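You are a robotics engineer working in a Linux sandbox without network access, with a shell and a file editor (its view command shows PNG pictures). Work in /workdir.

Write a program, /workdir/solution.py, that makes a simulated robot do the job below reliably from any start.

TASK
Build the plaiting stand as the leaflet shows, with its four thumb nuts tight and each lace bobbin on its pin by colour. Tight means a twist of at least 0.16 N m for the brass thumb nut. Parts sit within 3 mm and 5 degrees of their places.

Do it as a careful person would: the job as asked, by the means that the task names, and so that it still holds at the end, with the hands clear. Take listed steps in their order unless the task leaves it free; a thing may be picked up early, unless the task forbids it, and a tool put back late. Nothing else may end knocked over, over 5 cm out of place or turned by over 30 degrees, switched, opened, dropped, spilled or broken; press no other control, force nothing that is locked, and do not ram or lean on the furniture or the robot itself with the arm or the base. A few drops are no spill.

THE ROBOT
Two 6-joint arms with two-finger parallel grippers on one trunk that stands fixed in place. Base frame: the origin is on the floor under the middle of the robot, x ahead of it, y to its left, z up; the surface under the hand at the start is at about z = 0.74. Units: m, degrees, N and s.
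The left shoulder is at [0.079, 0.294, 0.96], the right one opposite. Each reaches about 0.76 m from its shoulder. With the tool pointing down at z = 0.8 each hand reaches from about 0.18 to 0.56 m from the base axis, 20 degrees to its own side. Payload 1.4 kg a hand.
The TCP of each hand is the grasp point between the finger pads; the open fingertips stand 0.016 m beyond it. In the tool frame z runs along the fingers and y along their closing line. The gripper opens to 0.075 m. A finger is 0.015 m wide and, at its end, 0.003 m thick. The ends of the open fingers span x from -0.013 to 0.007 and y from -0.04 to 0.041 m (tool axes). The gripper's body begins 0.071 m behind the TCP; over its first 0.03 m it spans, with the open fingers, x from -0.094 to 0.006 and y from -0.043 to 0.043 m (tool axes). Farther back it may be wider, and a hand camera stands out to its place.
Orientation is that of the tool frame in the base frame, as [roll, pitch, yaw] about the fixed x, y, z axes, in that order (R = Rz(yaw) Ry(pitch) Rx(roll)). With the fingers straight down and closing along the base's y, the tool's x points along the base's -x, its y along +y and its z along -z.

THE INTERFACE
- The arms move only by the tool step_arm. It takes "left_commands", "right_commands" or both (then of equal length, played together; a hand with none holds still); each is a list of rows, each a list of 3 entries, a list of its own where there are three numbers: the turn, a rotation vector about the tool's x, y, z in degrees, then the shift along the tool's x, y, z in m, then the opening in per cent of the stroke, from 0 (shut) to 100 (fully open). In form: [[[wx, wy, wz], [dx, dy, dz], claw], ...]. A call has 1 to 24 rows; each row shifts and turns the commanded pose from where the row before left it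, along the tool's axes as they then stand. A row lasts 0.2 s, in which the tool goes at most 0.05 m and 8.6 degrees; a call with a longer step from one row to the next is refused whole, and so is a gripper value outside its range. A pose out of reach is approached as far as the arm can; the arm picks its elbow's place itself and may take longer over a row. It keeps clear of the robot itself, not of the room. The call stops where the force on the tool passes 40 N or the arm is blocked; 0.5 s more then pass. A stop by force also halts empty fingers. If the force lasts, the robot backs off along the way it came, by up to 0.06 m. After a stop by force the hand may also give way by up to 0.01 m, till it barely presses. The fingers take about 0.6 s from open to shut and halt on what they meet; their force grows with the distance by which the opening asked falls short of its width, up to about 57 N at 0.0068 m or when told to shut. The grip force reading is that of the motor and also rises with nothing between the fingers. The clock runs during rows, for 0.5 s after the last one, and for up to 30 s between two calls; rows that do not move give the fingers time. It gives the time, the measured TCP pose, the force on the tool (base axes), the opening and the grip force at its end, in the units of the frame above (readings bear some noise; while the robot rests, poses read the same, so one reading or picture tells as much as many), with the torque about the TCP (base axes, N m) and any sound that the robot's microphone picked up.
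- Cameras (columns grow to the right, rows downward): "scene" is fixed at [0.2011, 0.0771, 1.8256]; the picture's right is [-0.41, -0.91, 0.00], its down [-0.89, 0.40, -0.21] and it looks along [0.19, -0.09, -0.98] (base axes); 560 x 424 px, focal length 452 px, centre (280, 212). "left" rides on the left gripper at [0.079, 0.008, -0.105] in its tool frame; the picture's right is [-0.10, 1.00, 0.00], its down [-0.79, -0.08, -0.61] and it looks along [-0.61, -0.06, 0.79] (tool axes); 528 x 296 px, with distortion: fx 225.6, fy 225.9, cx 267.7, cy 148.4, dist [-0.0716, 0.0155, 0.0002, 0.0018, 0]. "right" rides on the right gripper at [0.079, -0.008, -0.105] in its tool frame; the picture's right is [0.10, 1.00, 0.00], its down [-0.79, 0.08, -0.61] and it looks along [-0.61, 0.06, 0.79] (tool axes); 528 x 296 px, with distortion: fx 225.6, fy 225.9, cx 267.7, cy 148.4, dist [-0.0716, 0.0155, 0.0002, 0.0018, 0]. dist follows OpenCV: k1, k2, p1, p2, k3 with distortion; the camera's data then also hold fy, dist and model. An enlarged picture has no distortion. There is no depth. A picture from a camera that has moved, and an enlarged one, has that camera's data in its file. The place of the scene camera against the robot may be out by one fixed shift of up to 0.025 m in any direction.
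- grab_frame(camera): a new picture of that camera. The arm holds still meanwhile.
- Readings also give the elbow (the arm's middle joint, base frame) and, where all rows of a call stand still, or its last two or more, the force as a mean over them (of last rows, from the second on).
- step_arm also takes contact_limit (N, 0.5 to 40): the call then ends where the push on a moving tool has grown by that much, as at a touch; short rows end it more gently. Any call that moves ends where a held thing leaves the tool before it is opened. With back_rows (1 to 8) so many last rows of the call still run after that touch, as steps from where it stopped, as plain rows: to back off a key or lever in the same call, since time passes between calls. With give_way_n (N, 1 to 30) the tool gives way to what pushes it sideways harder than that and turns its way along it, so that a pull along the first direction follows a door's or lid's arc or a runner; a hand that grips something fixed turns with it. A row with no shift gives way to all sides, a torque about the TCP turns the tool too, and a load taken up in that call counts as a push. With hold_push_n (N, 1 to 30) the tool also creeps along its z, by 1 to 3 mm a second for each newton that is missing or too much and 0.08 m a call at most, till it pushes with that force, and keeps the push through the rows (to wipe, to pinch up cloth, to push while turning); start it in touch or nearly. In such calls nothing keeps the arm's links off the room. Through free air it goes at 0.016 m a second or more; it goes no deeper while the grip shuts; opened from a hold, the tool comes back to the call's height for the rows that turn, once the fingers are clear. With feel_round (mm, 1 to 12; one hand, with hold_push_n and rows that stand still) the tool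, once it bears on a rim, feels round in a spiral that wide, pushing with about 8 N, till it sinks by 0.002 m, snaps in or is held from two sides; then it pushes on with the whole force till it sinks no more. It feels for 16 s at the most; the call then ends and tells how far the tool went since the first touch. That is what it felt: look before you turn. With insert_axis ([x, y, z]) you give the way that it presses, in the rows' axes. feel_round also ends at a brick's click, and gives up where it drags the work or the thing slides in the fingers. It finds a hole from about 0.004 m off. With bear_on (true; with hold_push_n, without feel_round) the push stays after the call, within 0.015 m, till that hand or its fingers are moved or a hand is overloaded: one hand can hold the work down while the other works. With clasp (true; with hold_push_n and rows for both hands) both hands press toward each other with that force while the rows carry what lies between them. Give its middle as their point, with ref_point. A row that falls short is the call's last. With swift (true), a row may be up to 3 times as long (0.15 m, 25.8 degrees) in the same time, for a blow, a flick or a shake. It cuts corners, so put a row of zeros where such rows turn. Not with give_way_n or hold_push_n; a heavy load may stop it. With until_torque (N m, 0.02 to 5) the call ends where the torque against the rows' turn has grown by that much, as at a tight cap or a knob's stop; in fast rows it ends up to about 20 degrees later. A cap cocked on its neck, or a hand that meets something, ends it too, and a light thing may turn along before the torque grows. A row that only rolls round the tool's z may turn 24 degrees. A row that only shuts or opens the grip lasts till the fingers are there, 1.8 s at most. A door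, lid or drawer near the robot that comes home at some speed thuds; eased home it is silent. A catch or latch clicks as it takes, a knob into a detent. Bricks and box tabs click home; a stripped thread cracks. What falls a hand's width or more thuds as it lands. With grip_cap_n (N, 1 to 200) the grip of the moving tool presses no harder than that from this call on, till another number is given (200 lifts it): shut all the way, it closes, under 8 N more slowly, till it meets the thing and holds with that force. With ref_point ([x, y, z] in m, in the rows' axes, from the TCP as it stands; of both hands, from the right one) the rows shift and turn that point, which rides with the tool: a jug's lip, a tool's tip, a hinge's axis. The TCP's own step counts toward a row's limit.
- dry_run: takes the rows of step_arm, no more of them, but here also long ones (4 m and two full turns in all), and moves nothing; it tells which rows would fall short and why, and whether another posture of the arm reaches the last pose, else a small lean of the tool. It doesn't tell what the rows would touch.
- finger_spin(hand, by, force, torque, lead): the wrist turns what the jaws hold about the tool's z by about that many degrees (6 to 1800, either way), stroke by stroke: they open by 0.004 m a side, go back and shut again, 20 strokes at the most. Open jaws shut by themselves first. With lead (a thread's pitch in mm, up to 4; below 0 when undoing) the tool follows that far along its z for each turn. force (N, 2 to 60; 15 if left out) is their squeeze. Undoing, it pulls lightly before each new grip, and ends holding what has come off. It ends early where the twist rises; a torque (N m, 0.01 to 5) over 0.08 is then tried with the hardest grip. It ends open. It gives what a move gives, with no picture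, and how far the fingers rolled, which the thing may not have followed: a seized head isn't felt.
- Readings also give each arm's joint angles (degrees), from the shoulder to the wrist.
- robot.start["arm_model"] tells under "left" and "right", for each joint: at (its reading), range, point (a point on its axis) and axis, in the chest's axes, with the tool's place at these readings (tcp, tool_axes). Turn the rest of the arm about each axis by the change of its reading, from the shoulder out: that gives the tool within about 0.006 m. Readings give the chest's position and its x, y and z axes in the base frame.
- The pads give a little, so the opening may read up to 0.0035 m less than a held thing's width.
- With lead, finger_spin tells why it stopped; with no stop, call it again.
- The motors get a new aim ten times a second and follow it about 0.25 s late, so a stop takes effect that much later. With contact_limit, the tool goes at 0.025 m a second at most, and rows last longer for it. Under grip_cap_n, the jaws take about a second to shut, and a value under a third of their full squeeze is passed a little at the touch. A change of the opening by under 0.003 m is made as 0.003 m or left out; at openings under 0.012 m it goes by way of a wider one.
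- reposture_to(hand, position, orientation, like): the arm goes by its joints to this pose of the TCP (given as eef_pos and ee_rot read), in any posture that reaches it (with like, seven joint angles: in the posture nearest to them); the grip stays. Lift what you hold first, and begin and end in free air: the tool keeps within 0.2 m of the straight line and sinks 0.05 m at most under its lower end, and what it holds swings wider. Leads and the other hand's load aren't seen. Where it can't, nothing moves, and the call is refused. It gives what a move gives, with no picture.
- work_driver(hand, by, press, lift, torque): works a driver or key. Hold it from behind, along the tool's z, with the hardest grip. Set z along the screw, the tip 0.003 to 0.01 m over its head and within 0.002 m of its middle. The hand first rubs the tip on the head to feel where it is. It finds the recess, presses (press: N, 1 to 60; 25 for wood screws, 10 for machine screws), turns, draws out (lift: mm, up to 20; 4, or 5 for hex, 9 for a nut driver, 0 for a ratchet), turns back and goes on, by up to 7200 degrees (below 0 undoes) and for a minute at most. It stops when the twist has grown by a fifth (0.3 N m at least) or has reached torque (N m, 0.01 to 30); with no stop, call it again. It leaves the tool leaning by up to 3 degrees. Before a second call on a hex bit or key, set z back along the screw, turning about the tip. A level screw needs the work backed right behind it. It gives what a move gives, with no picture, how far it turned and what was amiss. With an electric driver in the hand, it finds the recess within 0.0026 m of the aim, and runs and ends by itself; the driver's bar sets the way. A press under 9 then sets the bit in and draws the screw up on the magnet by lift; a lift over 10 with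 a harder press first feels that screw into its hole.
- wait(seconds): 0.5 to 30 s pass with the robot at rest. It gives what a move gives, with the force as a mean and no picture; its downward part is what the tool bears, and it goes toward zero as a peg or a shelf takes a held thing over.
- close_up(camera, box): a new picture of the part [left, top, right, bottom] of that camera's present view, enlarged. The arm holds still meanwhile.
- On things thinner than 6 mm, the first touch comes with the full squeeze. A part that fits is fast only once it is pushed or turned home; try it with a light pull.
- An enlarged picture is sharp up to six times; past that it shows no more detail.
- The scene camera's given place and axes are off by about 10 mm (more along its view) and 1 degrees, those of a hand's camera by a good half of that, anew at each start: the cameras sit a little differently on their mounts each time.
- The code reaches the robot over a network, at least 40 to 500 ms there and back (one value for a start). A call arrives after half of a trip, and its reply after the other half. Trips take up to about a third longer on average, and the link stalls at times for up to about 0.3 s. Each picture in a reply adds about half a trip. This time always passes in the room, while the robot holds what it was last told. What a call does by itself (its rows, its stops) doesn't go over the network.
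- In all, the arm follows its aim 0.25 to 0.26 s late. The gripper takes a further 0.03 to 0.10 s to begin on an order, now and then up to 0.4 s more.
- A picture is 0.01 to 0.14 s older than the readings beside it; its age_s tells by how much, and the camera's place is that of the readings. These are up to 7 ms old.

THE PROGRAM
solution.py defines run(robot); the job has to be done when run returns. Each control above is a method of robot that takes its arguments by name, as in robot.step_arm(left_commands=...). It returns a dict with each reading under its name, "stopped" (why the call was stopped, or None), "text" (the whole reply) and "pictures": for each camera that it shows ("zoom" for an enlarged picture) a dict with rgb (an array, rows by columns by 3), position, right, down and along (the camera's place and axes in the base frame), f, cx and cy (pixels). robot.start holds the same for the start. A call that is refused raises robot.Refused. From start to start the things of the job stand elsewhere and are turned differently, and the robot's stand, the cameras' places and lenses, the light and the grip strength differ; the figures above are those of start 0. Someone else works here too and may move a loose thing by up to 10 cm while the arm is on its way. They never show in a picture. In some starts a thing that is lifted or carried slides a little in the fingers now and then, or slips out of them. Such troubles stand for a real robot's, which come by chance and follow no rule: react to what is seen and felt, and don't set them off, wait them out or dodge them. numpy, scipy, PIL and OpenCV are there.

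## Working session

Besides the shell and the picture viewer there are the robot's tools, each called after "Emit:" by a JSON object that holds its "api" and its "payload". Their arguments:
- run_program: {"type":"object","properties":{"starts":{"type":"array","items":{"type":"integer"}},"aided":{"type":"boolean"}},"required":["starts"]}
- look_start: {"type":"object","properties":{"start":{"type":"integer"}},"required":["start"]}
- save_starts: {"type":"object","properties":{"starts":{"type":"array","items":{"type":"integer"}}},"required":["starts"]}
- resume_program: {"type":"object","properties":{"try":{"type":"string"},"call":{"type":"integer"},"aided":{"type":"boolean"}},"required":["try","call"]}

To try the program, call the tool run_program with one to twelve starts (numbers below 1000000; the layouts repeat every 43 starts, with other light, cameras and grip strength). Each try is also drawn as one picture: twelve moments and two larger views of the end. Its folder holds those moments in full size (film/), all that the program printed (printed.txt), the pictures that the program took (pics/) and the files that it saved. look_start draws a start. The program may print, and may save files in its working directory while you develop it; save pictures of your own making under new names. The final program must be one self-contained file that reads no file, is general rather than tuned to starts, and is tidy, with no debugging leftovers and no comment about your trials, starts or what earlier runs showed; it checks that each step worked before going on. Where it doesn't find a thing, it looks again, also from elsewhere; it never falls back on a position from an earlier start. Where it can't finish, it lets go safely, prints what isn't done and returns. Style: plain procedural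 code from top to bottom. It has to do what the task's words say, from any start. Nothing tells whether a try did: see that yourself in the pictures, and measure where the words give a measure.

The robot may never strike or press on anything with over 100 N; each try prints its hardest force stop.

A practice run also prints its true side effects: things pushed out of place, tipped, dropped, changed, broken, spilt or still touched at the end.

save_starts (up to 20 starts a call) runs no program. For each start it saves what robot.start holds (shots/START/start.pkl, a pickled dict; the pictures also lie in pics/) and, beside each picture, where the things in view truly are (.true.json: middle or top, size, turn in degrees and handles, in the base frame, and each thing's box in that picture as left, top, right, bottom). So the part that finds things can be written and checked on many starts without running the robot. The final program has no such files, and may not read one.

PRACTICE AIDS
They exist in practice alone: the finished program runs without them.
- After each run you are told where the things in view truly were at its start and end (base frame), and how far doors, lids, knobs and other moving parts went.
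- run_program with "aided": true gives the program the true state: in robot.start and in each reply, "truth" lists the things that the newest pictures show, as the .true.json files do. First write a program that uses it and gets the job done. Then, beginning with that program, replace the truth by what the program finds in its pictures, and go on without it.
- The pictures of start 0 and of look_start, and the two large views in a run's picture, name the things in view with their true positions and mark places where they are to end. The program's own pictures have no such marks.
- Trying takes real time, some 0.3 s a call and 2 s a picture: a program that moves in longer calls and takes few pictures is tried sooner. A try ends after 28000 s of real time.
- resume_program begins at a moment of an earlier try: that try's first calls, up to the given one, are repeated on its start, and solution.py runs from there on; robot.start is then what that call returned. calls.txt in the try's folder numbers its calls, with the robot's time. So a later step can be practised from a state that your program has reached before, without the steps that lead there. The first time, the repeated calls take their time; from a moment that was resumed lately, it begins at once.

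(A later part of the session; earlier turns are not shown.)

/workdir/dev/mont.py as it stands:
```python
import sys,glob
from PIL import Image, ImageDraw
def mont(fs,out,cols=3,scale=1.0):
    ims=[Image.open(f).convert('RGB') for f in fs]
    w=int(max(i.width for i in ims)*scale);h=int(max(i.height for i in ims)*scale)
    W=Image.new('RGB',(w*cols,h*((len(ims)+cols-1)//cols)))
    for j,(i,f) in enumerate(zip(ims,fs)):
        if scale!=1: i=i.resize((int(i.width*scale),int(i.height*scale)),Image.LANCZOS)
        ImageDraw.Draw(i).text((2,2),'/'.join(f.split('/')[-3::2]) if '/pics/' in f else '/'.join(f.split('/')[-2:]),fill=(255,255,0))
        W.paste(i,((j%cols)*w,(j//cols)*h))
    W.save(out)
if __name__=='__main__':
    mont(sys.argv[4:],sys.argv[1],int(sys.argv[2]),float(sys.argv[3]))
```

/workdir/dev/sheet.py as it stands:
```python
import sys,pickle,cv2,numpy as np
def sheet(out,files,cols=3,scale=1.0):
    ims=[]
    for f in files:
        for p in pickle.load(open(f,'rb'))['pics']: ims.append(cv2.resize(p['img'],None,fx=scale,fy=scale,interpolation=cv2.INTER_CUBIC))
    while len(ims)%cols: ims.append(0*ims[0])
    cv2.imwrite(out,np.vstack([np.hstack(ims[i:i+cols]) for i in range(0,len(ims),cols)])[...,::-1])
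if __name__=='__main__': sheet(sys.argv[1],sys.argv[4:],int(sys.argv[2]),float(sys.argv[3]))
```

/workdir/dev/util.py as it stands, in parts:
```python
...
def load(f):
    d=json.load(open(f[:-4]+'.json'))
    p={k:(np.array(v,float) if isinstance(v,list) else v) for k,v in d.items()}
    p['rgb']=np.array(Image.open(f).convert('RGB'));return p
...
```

Emit:
{"api": "run_program", "payload": {"starts": [2,3,4,6,7,11,19], "aided": true}}

```text
start 2: the program crashed; ended at 2 s after 1 calls; force stops 0; side effects: none; picture: runs/010_start2/film.png
truly, at the start (base frame, m): plaiting stand foot middle [0.445, 0.165, 0.784], turned -90.0 degrees; brass counterweight middle [0.243, 0.01, 0.76], turned -122.0 degrees; brass counterweight middle [0.229, -0.062, 0.757], turned -159.0 degrees; stand leg middle [0.53, 0.02, 0.823], turned -90.0 degrees; stand leg middle [0.53, -0.032, 0.823], turned -90.0 degrees; stand leg middle [0.53, -0.084, 0.823], turned -90.0 degrees; stand leg middle [0.53, -0.136, 0.823], turned -90.0 degrees; round stand top middle [0.47, 0.395, 0.784], turned -90.0 degrees; white lace guide middle [0.271, 0.161, 0.764], turned 99.0 degrees; red lace bobbin middle [0.375, -0.027, 0.771], turned -90.0 degrees; red lace bobbin middle [0.493, -0.109, 0.771], turned 15.0 degrees; black lace bobbin middle [0.445, 0.03, 0.771], turned -90.0 degrees; black lace bobbin middle [0.399, -0.182, 0.771], turned -154.0 degrees; teal lace bobbin middle [0.471, -0.186, 0.771], turned -60.0 degrees; teal lace bobbin middle [0.396, 0.022, 0.771], turned -177.0 degrees; orange lace bobbin middle [0.414, -0.09, 0.771], turned -26.0 degrees
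truly, at the end (base frame, m): plaiting stand foot middle [0.445, 0.165, 0.784], turned -90.0 degrees; brass counterweight middle [0.243, 0.01, 0.76], turned -122.0 degrees; brass counterweight middle [0.229, -0.062, 0.757], turned -159.0 degrees; stand leg middle [0.53, 0.02, 0.823], turned -90.0 degrees; stand leg middle [0.53, -0.032, 0.823], turned -90.0 degrees; stand leg middle [0.53, -0.084, 0.823], turned -90.0 degrees; stand leg middle [0.53, -0.136, 0.823], turned -90.0 degrees; round stand top middle [0.47, 0.395, 0.784], turned -90.0 degrees; white lace guide middle [0.271, 0.161, 0.764], turned 99.0 degrees; red lace bobbin middle [0.375, -0.027, 0.771], turned -90.0 degrees; red lace bobbin middle [0.493, -0.109, 0.771], turned 15.0 degrees; black lace bobbin middle [0.445, 0.03, 0.771], turned -90.0 degrees; black lace bobbin middle [0.399, -0.182, 0.771], turned -154.0 degrees; teal lace bobbin middle [0.471, -0.186, 0.771], turned -60.0 degrees; teal lace bobbin middle [0.396, 0.022, 0.771], turned -177.0 degrees; orange lace bobbin middle [0.414, -0.09, 0.771], turned -26.0 degrees
   stop: right stopped in row 5 (right hand): the arm was blocked (forearm on something outside); the commanded pose is now the measured one
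Traceback (most recent call last):
  File "solution.py", line 901, in run
    calibrate()
    ~~~~~~~~~^^
  File "solution.py", line 847, in calibrate
    find_foot()
    ~~~~~~~~~^^
  File "solution.py", line 821, in find_foot
    hand = go_and_see(target, 0.32, slant=10)
  File "solution.py", line 737, in go_and_see
    take_turn(hand)
    ~~~~~~~~~^^^^^^
  File "solution.py", line 712, in take_turn
    travel(other, rest, STROKE)
    ~~~~~~^^^^^^^^^^^^^^^^^^^^^
  File "solution.py", line 704, in travel
    raise Trouble(f"the {hand} hand did not get through")
<run_path>.Trouble: the right hand did not get through

start 3: the program ran to its end; ended at 115 s after 85 calls; force stops 0; side effects: none; picture: runs/010_start3/film.png
truly, at the start (base frame, m): plaiting stand foot middle [0.382, 0.074, 0.784], turned 77.0 degrees; brass counterweight middle [0.21, 0.154, 0.76], turned 85.0 degrees; brass counterweight middle [0.195, -0.097, 0.76], turned -154.0 degrees; stand leg middle [0.48, -0.089, 0.823], turned -89.0 degrees; stand leg middle [0.48, -0.141, 0.823], turned -89.0 degrees; stand leg middle [0.481, -0.193, 0.823], turned -89.0 degrees; stand leg middle [0.482, -0.245, 0.823], turned -89.0 degrees; round stand top middle [0.414, 0.285, 0.784], turned -89.0 degrees; white lace guide middle [0.198, 0.085, 0.764], turned -90.0 degrees; red lace bobbin middle [0.32, -0.154, 0.771], turned 152.0 degrees; red lace bobbin middle [0.42, -0.202, 0.771], turned 148.0 degrees; black lace bobbin middle [0.403, -0.071, 0.771], turned -40.0 degrees; black lace bobbin middle [0.354, -0.274, 0.771], turned 3.0 degrees; teal lace bobbin middle [0.416, -0.349, 0.752], turned -1.0 degrees; teal lace bobbin middle [0.322, -0.054, 0.771], turned 11.0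 degrees; orange lace bobbin middle [0.342, -0.197, 0.771], turned 4.0 degrees
truly, at the end (base frame, m): plaiting stand foot middle [0.382, 0.074, 0.784], turned 77.0 degrees; brass counterweight middle [0.21, 0.154, 0.76], turned 85.0 degrees; brass counterweight middle [0.195, -0.097, 0.76], turned -154.0 degrees; stand leg middle [0.48, -0.089, 0.823], turned -89.0 degrees; stand leg middle [0.48, -0.141, 0.823], turned -89.0 degrees; stand leg middle [0.481, -0.193, 0.823], turned -89.0 degrees; stand leg middle [0.482, -0.245, 0.823], turned -89.0 degrees; round stand top middle [0.414, 0.285, 0.784], turned -89.0 degrees; white lace guide middle [0.198, 0.085, 0.764], turned -90.0 degrees; red lace bobbin middle [0.32, -0.154, 0.771], turned 152.0 degrees; red lace bobbin middle [0.42, -0.202, 0.771], turned 148.0 degrees; black lace bobbin middle [0.403, -0.071, 0.771], turned -40.0 degrees; black lace bobbin middle [0.354, -0.274, 0.771], turned 3.0 degrees; teal lace bobbin middle [0.416, -0.349, 0.752], turned -1.0 degrees; teal lace bobbin middle [0.322, -0.054, 0.771], turned 11.0 degrees; orange lace bobbin middle [0.342, -0.197, 0.771], turned 4.0 degrees
rs t=7.7]
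view_foot left 0.75 [-3.4  5.9 -0.9  0.4  0.1  0.1]
   [003_foot t=12.7]
fingers left 0.87 [-0.2  0.   0.1]
   [004_fingers t=12.7]
view_foot left 0.74 [ 1.2 -1.2  0.9 -0.6 -0.3 -0.3]
   [005_foot t=17.2]
fingers left 0.9 [-0.1  0.  -0. ]
   [006_fingers t=17.2]
view_foot left 0.74 [ 0.5  0.  -1.9 -0.   0.   0.3]
   [007_foot t=22.4]
view_foot left 0.75 [ 0.1 -0.4 -0.6 -0.4  0.2 -0. ]
   [008_foot t=26.7]
view_foot left 0.71 [-0.4  1.2  1.8  0.2  0.3 -0.2]
   [009_foot t=30.3]
view_foot left 0.74 [-0.2  1.5  0.4  0.1  0.   0.2]
   [010_foot t=33.8]
view_foot right 0.75 [ 9.5  8.5 -1.2  0.8  0.3 -0.8]
   [011_foot t=43.3]
fingers right 0.85 [-9.1 -0.8  6. ]
   [012_fingers t=43.3]
view_foot right 0.75 [-4.4  3.2  0.5  0.4  0.3 -0.3]
   [013_foot t=47.5]
fingers right 0.87 [-0.3  0.   0.1]
   [014_fingers t=47.5]
view_foot right 0.77 [ 1.   0.2 -2.1 -0.   0.3 -0.2]
   [015_foot t=51.6]
fingers right 0.88 [-0.2  0.   0. ]
   [016_fingers t=51.6]
view_foot right 0.73 [-0.8  0.4  0.2 -0.   0.1  0. ]
   [017_foot t=56.8]
view_foot right 0.75 [-1.1  0.5  1.8  0.1  0.2 -0.1]
   [018_foot t=60.9]
view_foot right 0.75 [-0.1 -1.3  0.9 -0.3  0.3 -0.1]
   [019_foot t=64.9]
view_foot right 0.73 [ 1.2 -1.5  0.1 -0.  -0.  -0. ]
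   [020_foot t=69.0]
foot [0.3797 0.0742 0.7847] -12.911993674672338
left [-0.03 -0.02  0.17  0.6   0.38  2.06] [ 6.42 -4.81 -1.11 -0.04  0.25  0.16] [array([-0.1,  0. , -0.1]), array([-0.2, -0. ,  0. ]), array([-0.2, -0. , -0. ])]
right [ 0.69  0.05  0.44 -0.3   0.98 -0.42] [10.43  1.   -6.09 -0.2   0.08 -0.22] [array([-0.2,  0. ,  0.1]), array([-0.1,  0.1,  0. ]), array([-0.2,  0.1,  0. ])]
   [021_survey t=99.3]
   [022_leaflet t=105.3]
== checkpoint survey: call 61 t=107.1
0 ['0.16:True:-25', '0.18:False:-25', '0.20:False:-25', '0.22:False:-25', '0.24:False:-25', '0.26:False:-20', '0.28:False:0', '0.30:False:20']
90 ['0.16:True:-44', '0.18:True:-29', '0.20:True:-19', '0.22:True:0', '0.24:False:20', '0.26:False:30', '0.28:False:30', '0.30:False:30']
-90 ['-', '-', '-', '-', '-', '-', '-', '-']
60 ['0.16:True:-27', '0.18:True:-25', '0.20:True:-25', '0.22:False:-24', '0.24:False:-4', '0.26:False:16', '0.28:False:30', '0.30:False:30']
right hand would fall short: row 3 (row 3: the arm would meet the robot's body; short by 0.019 m and 0.0 degrees; no clear posture reaches the last pose from here; it does with the tool turned by [-8.0, 29.0, 0.0] degrees about the base axes) ['stopped', 'text', 'every row is in reach', 'truth', 'pictures']

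start 4: the program ran to its end; ended at 92 s after 85 calls; force stops 0; side effects: none; picture: runs/010_start4/film.png
truly, at the start (base frame, m): plaiting stand foot middle [0.486, 0.088, 0.784], turned -179.0 degrees; brass counterweight middle [0.288, -0.052, 0.76], turned -129.0 degrees; brass counterweight middle [0.342, -0.12, 0.76], turned -89.0 degrees; stand leg middle [0.572, -0.086, 0.823], turned -92.0 degrees; stand leg middle [0.57, -0.138, 0.823], turned -92.0 degrees; stand leg middle [0.568, -0.19, 0.823], turned -92.0 degrees; stand leg middle [0.567, -0.242, 0.823], turned -92.0 degrees; round stand top middle [0.523, 0.291, 0.784], turned -92.0 degrees; white lace guide middle [0.314, 0.107, 0.764], turned -151.0 degrees; red lace bobbin middle [0.415, -0.128, 0.771], turned -92.0 degrees; red lace bobbin middle [0.525, -0.21, 0.771], turned 104.0 degrees; black lace bobbin middle [0.497, -0.052, 0.771], turned 169.0 degrees; black lace bobbin middle [0.438, -0.24, 0.771], turned -71.0 degrees; teal lace bobbin middle [0.458, -0.288, 0.771], turned -172.0 degrees; teal lace bobbin middle [0.436, -0.075, 0.771], turned -38.0 degrees; orange lace bobbin middle [0.446, -0.171, 0.771], turned 68.0 degrees
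truly, at the end (base frame, m): plaiting stand foot middle [0.486, 0.088, 0.784], turned -179.0 degrees; brass counterweight middle [0.288, -0.052, 0.76], turned -129.0 degrees; brass counterweight middle [0.342, -0.12, 0.76], turned -89.0 degrees; stand leg middle [0.572, -0.086, 0.823], turned -92.0 degrees; stand leg middle [0.57, -0.138, 0.823], turned -92.0 degrees; stand leg middle [0.568, -0.19, 0.823], turned -92.0 degrees; stand leg middle [0.567, -0.242, 0.823], turned -92.0 degrees; round stand top middle [0.523, 0.291, 0.784], turned -92.0 degrees; white lace guide middle [0.314, 0.107, 0.764], turned -151.0 degrees; red lace bobbin middle [0.415, -0.128, 0.771], turned -92.0 degrees; red lace bobbin middle [0.525, -0.21, 0.771], turned 104.0 degrees; black lace bobbin middle [0.497, -0.052, 0.771], turned 169.0 degrees; black lace bobbin middle [0.438, -0.24, 0.771], turned -71.0 degrees; teal lace bobbin middle [0.458, -0.288, 0.771], turned -172.0 degrees; teal lace bobbin middle [0.436, -0.075, 0.771], turned -38.0 degrees; orange lace bobbin middle [0.446, -0.171, 0.771], turned 68.0 degrees
s t=6.2]
view_foot left 0.9 [ 4.2 -2.6  0.3  0.4 -0.  -0.2]
   [003_foot t=9.1]
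fingers left 0.87 [-0.2 -0.2  0. ]
   [004_fingers t=9.1]
view_foot left 0.88 [-1.5 -2.   0.9  0.3  0.3  0.2]
   [005_foot t=11.7]
fingers left 0.87 [-0.1 -0.1  0. ]
   [006_fingers t=11.7]
view_foot left 0.91 [-0.2  1.1 -1.4 -0.  -0.1  0.1]
   [007_foot t=15.3]
view_foot left 0.93 [-0.3  0.1 -2.5  0.1 -0.3  0.1]
   [008_foot t=18.7]
view_foot left 0.95 [ 0.7 -0.4 -0.3 -0.2 -0.1 -0.1]
   [009_foot t=20.9]
view_foot left 0.93 [-0.3 -0.8  0.5 -0.   0.1 -0.2]
   [010_foot t=23.8]
view_foot right 0.85 [ 3.6 11.6 19.2  3.8 -1.6 -1.4]
   [011_foot t=32.4]
fingers right 0.78 [ 2.   0.4 -8.1]
   [012_fingers t=32.4]
view_foot right 0.81 [18.3  4.4 13.5  1.  -1.9 -0.2]
   [013_foot t=35.9]
fingers right 0.75 [ 0.2  0.2 -0.2]
   [014_fingers t=35.9]
view_foot right 0.78 [-11.8  -9.2 -16.1  -2.    3.2   0.1]
   [015_foot t=39.6]
fingers right 0.82 [-0.1 -0.1  0. ]
   [016_fingers t=39.6]
view_foot right 0.81 [ 3.6  3.   4.8  0.1  0.  -0.2]
   [017_foot t=44.0]
view_foot right 0.85 [-0.1  0.8  4.7 -0.3 -0.5 -0. ]
   [018_foot t=49.0]
view_foot right 0.87 [ 1.  -1.8  0.2 -0.3  0.2 -0.2]
   [019_foot t=51.6]
view_foot right 0.84 [ 2.1 -1.9  0.2  0.4  0.1 -0.1]
   [020_foot t=54.6]
foot [0.4782 0.0854 0.7847] -89.25543733728198
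left [ 0.31 -0.26  0.96  0.81 -0.2   0.99] [ 0.21  7.11 -4.6   0.02 -0.15  0.08] [array([-0.1, -0.1,  0.2]), array([-0.1, -0.1,  0. ]), array([-0.1, -0.1,  0. ])]
right [-0.24  1.18 -0.69  3.02  0.31 -2.11] [-4.56  0.35  7.92  0.59  0.31 -0.12] [array([-0.1,  0. ,  0. ]), array([ 0.1,  0.1, -0. ]), array([-0.1, -0.1,  0. ])]
   [021_survey t=81.8]
   [022_leaflet t=87.6]
== checkpoint survey: call 61 t=88.9
0 ['0.16:True:-25', '0.18:False:-25', '0.20:False:-25', '0.22:False:-25', '0.24:False:-25', '0.26:False:-20', '0.28:False:0', '0.30:False:20']
90 ['0.16:True:-44', '0.18:True:-29', '0.20:True:-19', '0.22:True:0', '0.24:False:20', '0.26:False:30', '0.28:False:30', '0.30:False:30']
-90 ['-', '-', '-', '-', '-', '-', '-', '-']
60 ['0.16:True:-27', '0.18:True:-25', '0.20:True:-25', '0.22:False:-24', '0.24:False:-4', '0.26:False:16', '0.28:False:30', '0.30:False:30']
right hand would fall short: row 3 (row 3: the arm would meet the robot's body; short by 0.019 m and 0.0 degrees; no clear posture reaches the last pose from here; it does with the tool turned by [-8.0, 29.0, 0.0] degrees about the base axes) ['stopped', 'text', 'every row is in reach', 'truth', 'pictures']

start 6: the program crashed; ended at 2 s after 1 calls; force stops 0; side effects: none; picture: runs/010_start6/film.png
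truly, at the start (base frame, m): plaiting stand foot middle [0.47, 0.164, 0.784], turned -4.0 degrees; brass counterweight middle [0.322, 0.067, 0.76], turned -120.0 degrees; brass counterweight middle [0.332, 0.399, 0.76], turned -75.0 degrees; stand leg middle [0.584, 0.018, 0.823], turned -91.0 degrees; stand leg middle [0.583, -0.034, 0.823], turned -91.0 degrees; stand leg middle [0.582, -0.086, 0.823], turned -91.0 degrees; stand leg middle [0.581, -0.138, 0.823], turned -91.0 degrees; round stand top middle [0.53, 0.394, 0.784], turned -91.0 degrees; white lace guide middle [0.313, 0.245, 0.764], turned -34.0 degrees; red lace bobbin middle [0.428, -0.026, 0.771], turned -91.0 degrees; red lace bobbin middle [0.497, -0.084, 0.771], turned -91.0 degrees; black lace bobbin middle [0.499, 0.03, 0.771], turned -91.0 degrees; black lace bobbin middle [0.545, -0.221, 0.752], turned 13.0 degrees; teal lace bobbin middle [0.538, -0.177, 0.771], turned -72.0 degrees; teal lace bobbin middle [0.453, 0.03, 0.771], turned 166.0 degrees; orange lace bobbin middle [0.427, -0.083, 0.771], turned -91.0 degrees
truly, at the end (base frame, m): plaiting stand foot middle [0.47, 0.164, 0.784], turned -4.0 degrees; brass counterweight middle [0.322, 0.067, 0.76], turned -120.0 degrees; brass counterweight middle [0.332, 0.399, 0.76], turned -75.0 degrees; stand leg middle [0.584, 0.018, 0.823], turned -91.0 degrees; stand leg middle [0.583, -0.034, 0.823], turned -91.0 degrees; stand leg middle [0.582, -0.086, 0.823], turned -91.0 degrees; stand leg middle [0.581, -0.138, 0.823], turned -91.0 degrees; round stand top middle [0.53, 0.394, 0.784], turned -91.0 degrees; white lace guide middle [0.313, 0.245, 0.764], turned -34.0 degrees; red lace bobbin middle [0.428, -0.026, 0.771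], turned -91.0 degrees; red lace bobbin middle [0.497, -0.084, 0.771], turned -91.0 degrees; black lace bobbin middle [0.499, 0.03, 0.771], turned -91.0 degrees; black lace bobbin middle [0.545, -0.221, 0.752], turned 13.0 degrees; teal lace bobbin middle [0.538, -0.177, 0.771], turned -72.0 degrees; teal lace bobbin middle [0.453, 0.03, 0.771], turned 166.0 degrees; orange lace bobbin middle [0.427, -0.083, 0.771], turned -91.0 degrees
   stop: right stopped in row 6 (right hand): the arm was blocked (forearm on something outside); the commanded pose is now the measured one
Traceback (most recent call last):
  File "solution.py", line 901, in run
    calibrate()
    ~~~~~~~~~^^
  File "solution.py", line 847, in calibrate
    find_foot()
    ~~~~~~~~~^^
  File "solution.py", line 821, in find_foot
    hand = go_and_see(target, 0.32, slant=10)
  File "solution.py", line 737, in go_and_see
    take_turn(hand)
    ~~~~~~~~~^^^^^^
  File "solution.py", line 712, in take_turn
    travel(other, rest, STROKE)
    ~~~~~~^^^^^^^^^^^^^^^^^^^^^
  File "solution.py", line 704, in travel
    raise Trouble(f"the {hand} hand did not get through")
<run_path>.Trouble: the right hand did not get through

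start 7: the program ran to its end; ended at 92 s after 85 calls; force stops 0; side effects: none; picture: runs/010_start7/film.png
truly, at the start (base frame, m): plaiting stand foot middle [0.545, 0.015, 0.784], turned -90.0 degrees; brass counterweight middle [0.425, -0.012, 0.76], turned -118.0 degrees; brass counterweight middle [0.417, -0.102, 0.76], turned 0.0 degrees; stand leg middle [0.63, -0.13, 0.823], turned -90.0 degrees; stand leg middle [0.63, -0.182, 0.823], turned -90.0 degrees; stand leg middle [0.63, -0.234, 0.823], turned -90.0 degrees; stand leg middle [0.63, -0.286, 0.823], turned -90.0 degrees; round stand top middle [0.57, 0.245, 0.784], turned -90.0 degrees; white lace guide middle [0.4, 0.07, 0.764], turned -90.0 degrees; red lace bobbin middle [0.46, -0.194, 0.771], turned 1.0 degrees; red lace bobbin middle [0.578, -0.225, 0.771], turned 129.0 degrees; black lace bobbin middle [0.545, -0.12, 0.771], turned -90.0 degrees; black lace bobbin middle [0.458, -0.328, 0.771], turned -173.0 degrees; teal lace bobbin middle [0.564, -0.28, 0.771], turned 56.0 degrees; teal lace bobbin middle [0.475, -0.12, 0.771], turned -90.0 degrees; orange lace bobbin middle [0.475, -0.234, 0.771], turned -90.0 degrees
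truly, at the end (base frame, m): plaiting stand foot middle [0.545, 0.015, 0.784], turned -90.0 degrees; brass counterweight middle [0.425, -0.012, 0.76], turned -118.0 degrees; brass counterweight middle [0.417, -0.102, 0.76], turned 0.0 degrees; stand leg middle [0.63, -0.13, 0.823], turned -90.0 degrees; stand leg middle [0.63, -0.182, 0.823], turned -90.0 degrees; stand leg middle [0.63, -0.234, 0.823], turned -90.0 degrees; stand leg middle [0.63, -0.286, 0.823], turned -90.0 degrees; round stand top middle [0.57, 0.245, 0.784], turned -90.0 degrees; white lace guide middle [0.4, 0.07, 0.764], turned -90.0 degrees; red lace bobbin middle [0.46, -0.194, 0.771], turned 1.0 degrees; red lace bobbin middle [0.578, -0.225, 0.771], turned 129.0 degrees; black lace bobbin middle [0.545, -0.12, 0.771], turned -90.0 degrees; black lace bobbin middle [0.458, -0.328, 0.771], turned -173.0 degrees; teal lace bobbin middle [0.564, -0.28, 0.771], turned 56.0 degrees; teal lace bobbin middle [0.475, -0.12, 0.771], turned -90.0 degrees; orange lace bobbin middle [0.475, -0.234, 0.771], turned -90.0 degrees
2_fingers t=8.2]
view_foot left 0.96 [0.4 2.  1.2 0.4 0.  0. ]
   [003_foot t=11.4]
fingers left 0.83 [-0.1  0.  -0. ]
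   [004_fingers t=11.4]
view_foot left 0.94 [ 1.5  0.2  1.9  0.1 -0.   0.2]
   [005_foot t=13.9]
fingers left 0.77 [-0.1  0.1  0.1]
   [006_fingers t=13.9]
view_foot left 0.92 [ 2.   2.3 -0.1 -0.2 -0.2  0.2]
   [007_foot t=17.6]
view_foot left 0.92 [ 1.5  2.6  0.1 -0.3 -0.   0.2]
   [008_foot t=20.7]
view_foot left 0.93 [ 1.2 -1.9  0.6 -0.2  0.1 -0.1]
   [009_foot t=23.0]
view_foot left 0.93 [ 0.2 -0.1  0.1 -0.  -0.2  0. ]
   [010_foot t=26.0]
view_foot right 0.96 [14.7  3.1  2.7  0.6 -2.   0.8]
   [011_foot t=34.8]
fingers right 0.83 [-1.6  0.5  3.4]
   [012_fingers t=34.8]
view_foot right 0.89 [-0.6 -1.   1.2  0.   0.1 -0.1]
   [013_foot t=37.9]
fingers right 0.84 [-0.1 -0.   0.2]
   [014_fingers t=37.9]
view_foot right 0.89 [ 0.6 -1.5  0.7 -0.   0.1 -0. ]
   [015_foot t=40.8]
fingers right 0.84 [-0.  -0.1  0.1]
   [016_fingers t=40.8]
view_foot right 0.96 [-0.4  0.3  0.1  0.  -0.2  0. ]
   [017_foot t=44.5]
view_foot right 0.93 [-0.7  0.7  0.7 -0.   0.   0. ]
   [018_foot t=47.8]
view_foot right 0.96 [ 0.1  0.6 -0.3 -0.1 -0.  -0. ]
   [019_foot t=50.3]
view_foot right 0.96 [ 0.7 -0.9 -0.4  0.1 -0.1 -0. ]
   [020_foot t=53.1]
foot [0.5329 0.0185 0.7847] 0.23526028549520067
left [ 0.52 -0.03  0.74  2.82  2.89  2.36] [ 1.53 -0.9  -6.36 -0.26  0.29  0.01] [array([-0.1, -0. ,  0.1]), array([-0.1, -0. , -0. ]), array([-0.2,  0. ,  0.1])]
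right [ 0.28 -0.64  1.63  1.03 -0.27  1.49] [ 1.26  0.68 -4.25  0.18 -0.03  0.  ] [array([-0.1,  0. ,  0. ]), array([-0.1,  0. ,  0.1]), array([-0.1, -0. ,  0.1])]
   [021_survey t=79.6]
   [022_leaflet t=85.6]
== checkpoint survey: call 61 t=87.1
0 ['0.16:True:-25', '0.18:False:-25', '0.20:False:-25', '0.22:False:-25', '0.24:False:-25', '0.26:False:-20', '0.28:False:0', '0.30:False:20']
90 ['0.16:True:-44', '0.18:True:-29', '0.20:True:-19', '0.22:True:0', '0.24:False:20', '0.26:False:30', '0.28:False:30', '0.30:False:30']
-90 ['-', '-', '-', '-', '-', '-', '-', '-']
60 ['0.16:True:-27', '0.18:True:-25', '0.20:True:-25', '0.22:False:-24', '0.24:False:-4', '0.26:False:16', '0.28:False:30', '0.30:False:30']
right hand would fall short: row 3 (row 3: the arm would meet the robot's body; short by 0.019 m and 0.0 degrees; no clear posture reaches the last pose from here; it does with the tool turned by [-8.0, 29.0, 0.0] degrees about the base axes) ['stopped', 'text', 'every row is in reach', 'truth', 'pictures']

start 11: the program ran to its end; ended at 91 s after 85 calls; force stops 0; side effects: none; picture: runs/010_start11/film.png
truly, at the start (base frame, m): plaiting stand foot middle [0.395, -0.035, 0.784], turned -90.0 degrees; brass counterweight middle [0.26, -0.221, 0.76], turned 99.0 degrees; brass counterweight middle [0.221, 0.115, 0.76], turned 137.0 degrees; stand leg middle [0.48, -0.18, 0.823], turned -90.0 degrees; stand leg middle [0.48, -0.232, 0.823], turned -90.0 degrees; stand leg middle [0.48, -0.284, 0.823], turned -90.0 degrees; stand leg middle [0.48, -0.336, 0.823], turned -90.0 degrees; round stand top middle [0.42, 0.195, 0.784], turned -90.0 degrees; white lace guide middle [0.215, -0.092, 0.764], turned -93.0 degrees; red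 lace bobbin middle [0.325, -0.227, 0.771], turned -90.0 degrees; red lace bobbin middle [0.395, -0.284, 0.771], turned -90.0 degrees; black lace bobbin middle [0.395, -0.17, 0.771], turned -90.0 degrees; black lace bobbin middle [0.361, -0.361, 0.771], turned 146.0 degrees; teal lace bobbin middle [0.434, -0.431, 0.752], turned 7.0 degrees; teal lace bobbin middle [0.341, -0.174, 0.771], turned -159.0 degrees; orange lace bobbin middle [0.325, -0.284, 0.771], turned -90.0 degrees
truly, at the end (base frame, m): plaiting stand foot middle [0.395, -0.035, 0.784], turned -90.0 degrees; brass counterweight middle [0.26, -0.221, 0.76], turned 99.0 degrees; brass counterweight middle [0.221, 0.115, 0.76], turned 137.0 degrees; stand leg middle [0.48, -0.18, 0.823], turned -90.0 degrees; stand leg middle [0.48, -0.232, 0.823], turned -90.0 degrees; stand leg middle [0.48, -0.284, 0.823], turned -90.0 degrees; stand leg middle [0.48, -0.336, 0.823], turned -90.0 degrees; round stand top middle [0.42, 0.195, 0.784], turned -90.0 degrees; white lace guide middle [0.215, -0.092, 0.764], turned -93.0 degrees; red lace bobbin middle [0.325, -0.227, 0.771], turned -90.0 degrees; red lace bobbin middle [0.395, -0.284, 0.771], turned -90.0 degrees; black lace bobbin middle [0.395, -0.17, 0.771], turned -90.0 degrees; black lace bobbin middle [0.361, -0.361, 0.771], turned 146.0 degrees; teal lace bobbin middle [0.434, -0.431, 0.752], turned 7.0 degrees; teal lace bobbin middle [0.341, -0.174, 0.771], turned -159.0 degrees; orange lace bobbin middle [0.325, -0.284, 0.771], turned -90.0 degrees
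 [002_fingers t=7.3]
view_foot left 0.93 [ 3.9 -6.1  2.2 -0.7 -0.  -0.2]
   [003_foot t=10.2]
fingers left 0.86 [-0.1 -0.  -0. ]
   [004_fingers t=10.2]
view_foot left 0.92 [ 2.6  1.2  1.2 -0.5  0.1  0.2]
   [005_foot t=12.6]
fingers left 0.84 [ 0.1  0.1 -0.2]
   [006_fingers t=12.6]
view_foot left 0.93 [ 1.   0.9 -0.9 -0.4  0.   0.3]
   [007_foot t=15.9]
view_foot left 0.87 [-1.1  1.4 -1.9 -0.3  0.4  0.1]
   [008_foot t=19.2]
view_foot left 0.85 [ 0.5 -3.2  2.  -0.5  0.9 -0.5]
   [009_foot t=22.9]
view_foot left 0.88 [ 1.6  0.9  0.6 -0.1 -0.1  0.2]
   [010_foot t=27.6]
view_foot right 0.92 [ 1.3  3.1  7.6  1.  -1.   1.6]
   [011_foot t=35.5]
fingers right 0.8 [ 3.1  0.3 -3.7]
   [012_fingers t=35.5]
view_foot right 0.84 [ 2.7 -2.6  1.7 -0.5  0.1  0.3]
   [013_foot t=38.7]
fingers right 0.87 [ 0.  -0.1 -0.2]
   [014_fingers t=38.7]
view_foot right 0.87 [ 4.  -3.9  0.  -0.  -0.1 -0.6]
   [015_foot t=42.5]
fingers right 0.83 [-0. -0.  0.]
   [016_fingers t=42.5]
view_foot right 0.95 [-0.1 -0.1 -1.8  0.1 -0.  -0.2]
   [017_foot t=46.4]
view_foot right 0.9 [-1.1  0.3 -0.3  0.1  0.4 -0.2]
   [018_foot t=49.9]
view_foot right 0.89 [-1.2 -0.9  0.3 -0.3  0.3  0. ]
   [019_foot t=52.6]
view_foot right 0.87 [-0.7  0.9  1.1  0.1 -0.   0.4]
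   [020_foot t=55.5]
foot [ 0.389  -0.0347  0.7847] -0.17649579588487388
left [0.27 0.07 0.81 0.9  0.85 1.58] [ 3.4   4.72 -3.06 -0.69 -0.63  0.01] [array([-0.2, -0.1,  0.2]), array([-0.2, -0.1,  0.1]), array([-0.1, -0. , -0.1])]
right [-0.04  0.21  0.53  0.89  0.2   1.38] [-3.23  0.36  4.6   0.14 -0.45  0.06] [array([-0.1,  0. ,  0.1]), array([-0.1, -0. , -0.1]), array([-0., -0., -0.])]
   [021_survey t=82.0]
   [022_leaflet t=87.0]
== checkpoint survey: call 61 t=88.3
0 ['0.16:True:-25', '0.18:False:-25', '0.20:False:-25', '0.22:False:-25', '0.24:False:-25', '0.26:False:-20', '0.28:False:0', '0.30:False:20']
90 ['0.16:True:-44', '0.18:True:-29', '0.20:True:-19', '0.22:True:0', '0.24:False:20', '0.26:False:30', '0.28:False:30', '0.30:False:30']
-90 ['-', '-', '-', '-', '-', '-', '-', '-']
60 ['0.16:True:-27', '0.18:True:-25', '0.20:True:-25', '0.22:False:-24', '0.24:False:-4', '0.26:False:16', '0.28:False:30', '0.30:False:30']
right hand would fall short: row 3 (row 3: the arm would meet the robot's body; short by 0.017 m and 0.0 degrees; no clear posture reaches the last pose from here; it does with the tool turned by [-8.0, 29.0, 0.0] degrees about the base axes) ['stopped', 'text', 'every row is in reach', 'truth', 'pictures']

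start 19: the program ran to its end; ended at 80 s after 85 calls; force stops 0; side effects: none; picture: runs/010_start19/film.png
truly, at the start (base frame, m): plaiting stand foot middle [0.431, 0.058, 0.784], turned -90.0 degrees; brass counterweight middle [0.252, 0.095, 0.76], turned -84.0 degrees; brass counterweight middle [0.253, 0.219, 0.76], turned -175.0 degrees; stand leg middle [0.516, -0.087, 0.823], turned -90.0 degrees; stand leg middle [0.516, -0.139, 0.823], turned -90.0 degrees; stand leg middle [0.515, -0.191, 0.823], turned -90.0 degrees; stand leg middle [0.515, -0.243, 0.823], turned -90.0 degrees; round stand top middle [0.456, 0.288, 0.784], turned -90.0 degrees; white lace guide middle [0.324, 0.431, 0.76], turned 78.0 degrees; red lace bobbin middle [0.361, -0.134, 0.771], turned -90.0 degrees; red lace bobbin middle [0.463, -0.194, 0.771], turned 140.0 degrees; black lace bobbin middle [0.431, -0.077, 0.771], turned -90.0 degrees; black lace bobbin middle [0.4, -0.276, 0.771], turned -62.0 degrees; teal lace bobbin middle [0.472, -0.35, 0.752], turned -1.0 degrees; teal lace bobbin middle [0.361, -0.077, 0.771], turned -90.0 degrees; orange lace bobbin middle [0.36, -0.191, 0.771], turned -90.0 degrees
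truly, at the end (base frame, m): plaiting stand foot middle [0.431, 0.058, 0.784], turned -90.0 degrees; brass counterweight middle [0.252, 0.095, 0.76], turned -84.0 degrees; brass counterweight middle [0.253, 0.219, 0.76], turned -175.0 degrees; stand leg middle [0.516, -0.087, 0.823], turned -90.0 degrees; stand leg middle [0.516, -0.139, 0.823], turned -90.0 degrees; stand leg middle [0.515, -0.191, 0.823], turned -90.0 degrees; stand leg middle [0.515, -0.243, 0.823], turned -90.0 degrees; round stand top middle [0.456, 0.288, 0.784], turned -90.0 degrees; white lace guide middle [0.324, 0.431, 0.76], turned 78.0 degrees; red lace bobbin middle [0.361, -0.134, 0.771], turned -90.0 degrees; red lace bobbin middle [0.463, -0.194, 0.771], turned 140.0 degrees; black lace bobbin middle [0.431, -0.077, 0.771], turned -90.0 degrees; black lace bobbin middle [0.4, -0.276, 0.771], turned -62.0 degrees; teal lace bobbin middle [0.472, -0.35, 0.752], turned -1.0 degrees; teal lace bobbin middle [0.361, -0.077, 0.771], turned -90.0 degrees; orange lace bobbin middle [0.36, -0.191, 0.771], turned -90.0 degrees
ers t=6.7]
view_foot left 0.92 [ 1.5 -2.9 -0.7  0.2 -0.2 -0.3]
   [003_foot t=9.3]
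fingers left 0.86 [-0.1 -0.1 -0.1]
   [004_fingers t=9.3]
view_foot left 0.94 [ 0.1  0.6 -0.2 -0.5 -0.1  0. ]
   [005_foot t=11.5]
fingers left 0.88 [ 0.1 -0.1 -0.2]
   [006_fingers t=11.5]
view_foot left 0.95 [ 1.5  0.4 -1.2 -0.4  0.1  0.1]
   [007_foot t=14.6]
view_foot left 0.92 [ 0.5  1.1 -0.  -0.3  0.1  0.1]
   [008_foot t=17.4]
view_foot left 0.92 [-0.3 -0.8  0.9 -0.   0.1 -0.1]
   [009_foot t=19.4]
view_foot left 0.88 [-0.9 -0.2  0.7 -0.   0.  -0.1]
   [010_foot t=22.1]
view_foot right 0.89 [-15.2 -21.5   2.7  -2.9   2.5  -4.4]
   [011_foot t=30.1]
fingers right 0.85 [ 1.7  2.3 -3.6]
   [012_fingers t=30.1]
view_foot right 0.88 [ 1.6 -0.  -0.4 -0.  -0.  -0.2]
   [013_foot t=31.9]
fingers right 0.77 [0.  0.  0.2]
   [014_fingers t=31.9]
view_foot right 0.9 [ 0.7 -1.  -0.8 -0.   0.5 -0. ]
   [015_foot t=35.1]
fingers right 0.84 [-0.1 -0.  -0. ]
   [016_fingers t=35.1]
view_foot right 0.95 [-0.8  1.  -1.2  0.   0.1 -0. ]
   [017_foot t=38.4]
view_foot right 0.91 [-1.3  1.7  1.   0.1  0.1  0.1]
   [018_foot t=41.4]
view_foot right 0.93 [ 0.6 -1.4  0.4 -0.1  0.1 -0.1]
   [019_foot t=43.4]
view_foot right 0.94 [ 0.6 -0.5 -0.7  0.1 -0.1 -0.1]
   [020_foot t=46.4]
foot [0.4421 0.0623 0.7847] 0.5624812919617949
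left [-0.42 -0.21  0.33 -2.34  0.82  1.54] [-1.36  3.85  4.94 -0.02  0.09 -0.08] [array([-0.2, -0. ,  0.1]), array([-0.2, -0. ,  0. ]), array([-0.1, -0.1, -0.1])]
right [ 0.36  0.07 -0.13 -3.64 -1.52 -4.63] [-0.18 -2.22  5.46  0.19 -0.05 -0.07] [array([-0.1,  0. , -0.1]), array([-0.1,  0. ,  0.2]), array([-0.1, -0. , -0. ])]
   [021_survey t=71.5]
   [022_leaflet t=76.7]
== checkpoint survey: call 61 t=77.9
0 ['0.16:True:-25', '0.18:False:-25', '0.20:False:-25', '0.22:False:-25', '0.24:False:-25', '0.26:False:-20', '0.28:False:0', '0.30:False:20']
90 ['0.16:True:-44', '0.18:True:-29', '0.20:True:-19', '0.22:False:0', '0.24:False:20', '0.26:False:30', '0.28:False:30', '0.30:False:30']
-90 ['-', '-', '-', '-', '-', '-', '-', '-']
60 ['0.16:True:-27', '0.18:True:-25', '0.20:True:-25', '0.22:False:-24', '0.24:False:-4', '0.26:False:16', '0.28:False:30', '0.30:False:30']
right hand would fall short: row 3 (row 3: the arm would meet the robot's body; short by 0.017 m and 0.0 degrees; no clear posture reaches the last pose from here; it does with the tool turned by [-8.0, 29.0, 0.0] degrees about the base axes) ['stopped', 'text', 'every row is in reach', 'truth', 'pictures']
```

```bash
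cd /workdir; python3 dev/sheet.py /tmp/a.png 3 1 runs/010_start3/dbg/021_survey.pkl runs/010_start3/dbg/022_leaflet.pkl runs/010_start3/dbg/009_foot.pkl runs/010_start4/dbg/013_foot.pkl; python3 dev/mont.py /tmp/b.png 2 1.3 shots/2/pics/000_scene.png shots/2/pics/000_right.png shots/6/pics/000_scene.png shots/6/pics/000_right.png; python3 - <<'E'
import pickle
for s in range(20):
    st=pickle.load(open(f'/workdir/shots/{s}/start.pkl','rb')); print(s,st['left_eef_pos'],st['right_eef_pos'],end=' | ' if s%2==0 else '\n')
E
```

```text
0 [0.3364, 0.2039, 0.9839] [0.2876, -0.426, 0.9808] | 1 [0.3282, 0.2196, 0.9853] [0.2772, -0.4426, 1.0208]
2 [0.3054, 0.2506, 0.9834] [0.2886, -0.4214, 0.9821] | 3 [0.317, 0.1041, 0.9854] [0.2528, -0.4713, 1.0163]
4 [0.3127, 0.1183, 0.9851] [0.257, -0.4657, 1.0272] | 5 [0.3238, 0.2274, 0.9834] [0.2973, -0.4101, 0.9807]
6 [0.3434, 0.2616, 0.9846] [0.2898, -0.4228, 1.0043] | 7 [0.2803, 0.4321, 0.9798] [0.3368, -0.2053, 0.984]
8 [0.2952, 0.1532, 0.9837] [0.2713, -0.4479, 0.9805] | 9 [0.2673, 0.0606, 0.984] [0.3236, -0.2257, 0.9838]
10 [0.2699, 0.1973, 1.0341] [0.2942, -0.4145, 1.0058] | 11 [0.2711, 0.0189, 0.9853] [0.3077, -0.2467, 1.0211]
12 [0.317, 0.1042, 0.9855] [0.2616, -0.4655, 0.9823] | 13 [0.2616, 0.0818, 1.0115] [0.3316, -0.2101, 0.9837]
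14 [0.2524, 0.1001, 1.008] [0.3037, -0.1353, 0.9845] | 15 [0.2601, 0.0842, 1.0131] [0.2596, -0.4635, 1.0264]
16 [0.3159, 0.1067, 0.9827] [0.3306, -0.214, 0.9838] | 17 [0.305, 0.1383, 0.9837] [0.3046, -0.1389, 0.984]
18 [0.2959, 0.1565, 0.984] [0.2626, -0.4608, 1.0261] | 19 [0.3018, 0.1407, 0.9839] [0.3002, -0.1403, 0.9833]
```

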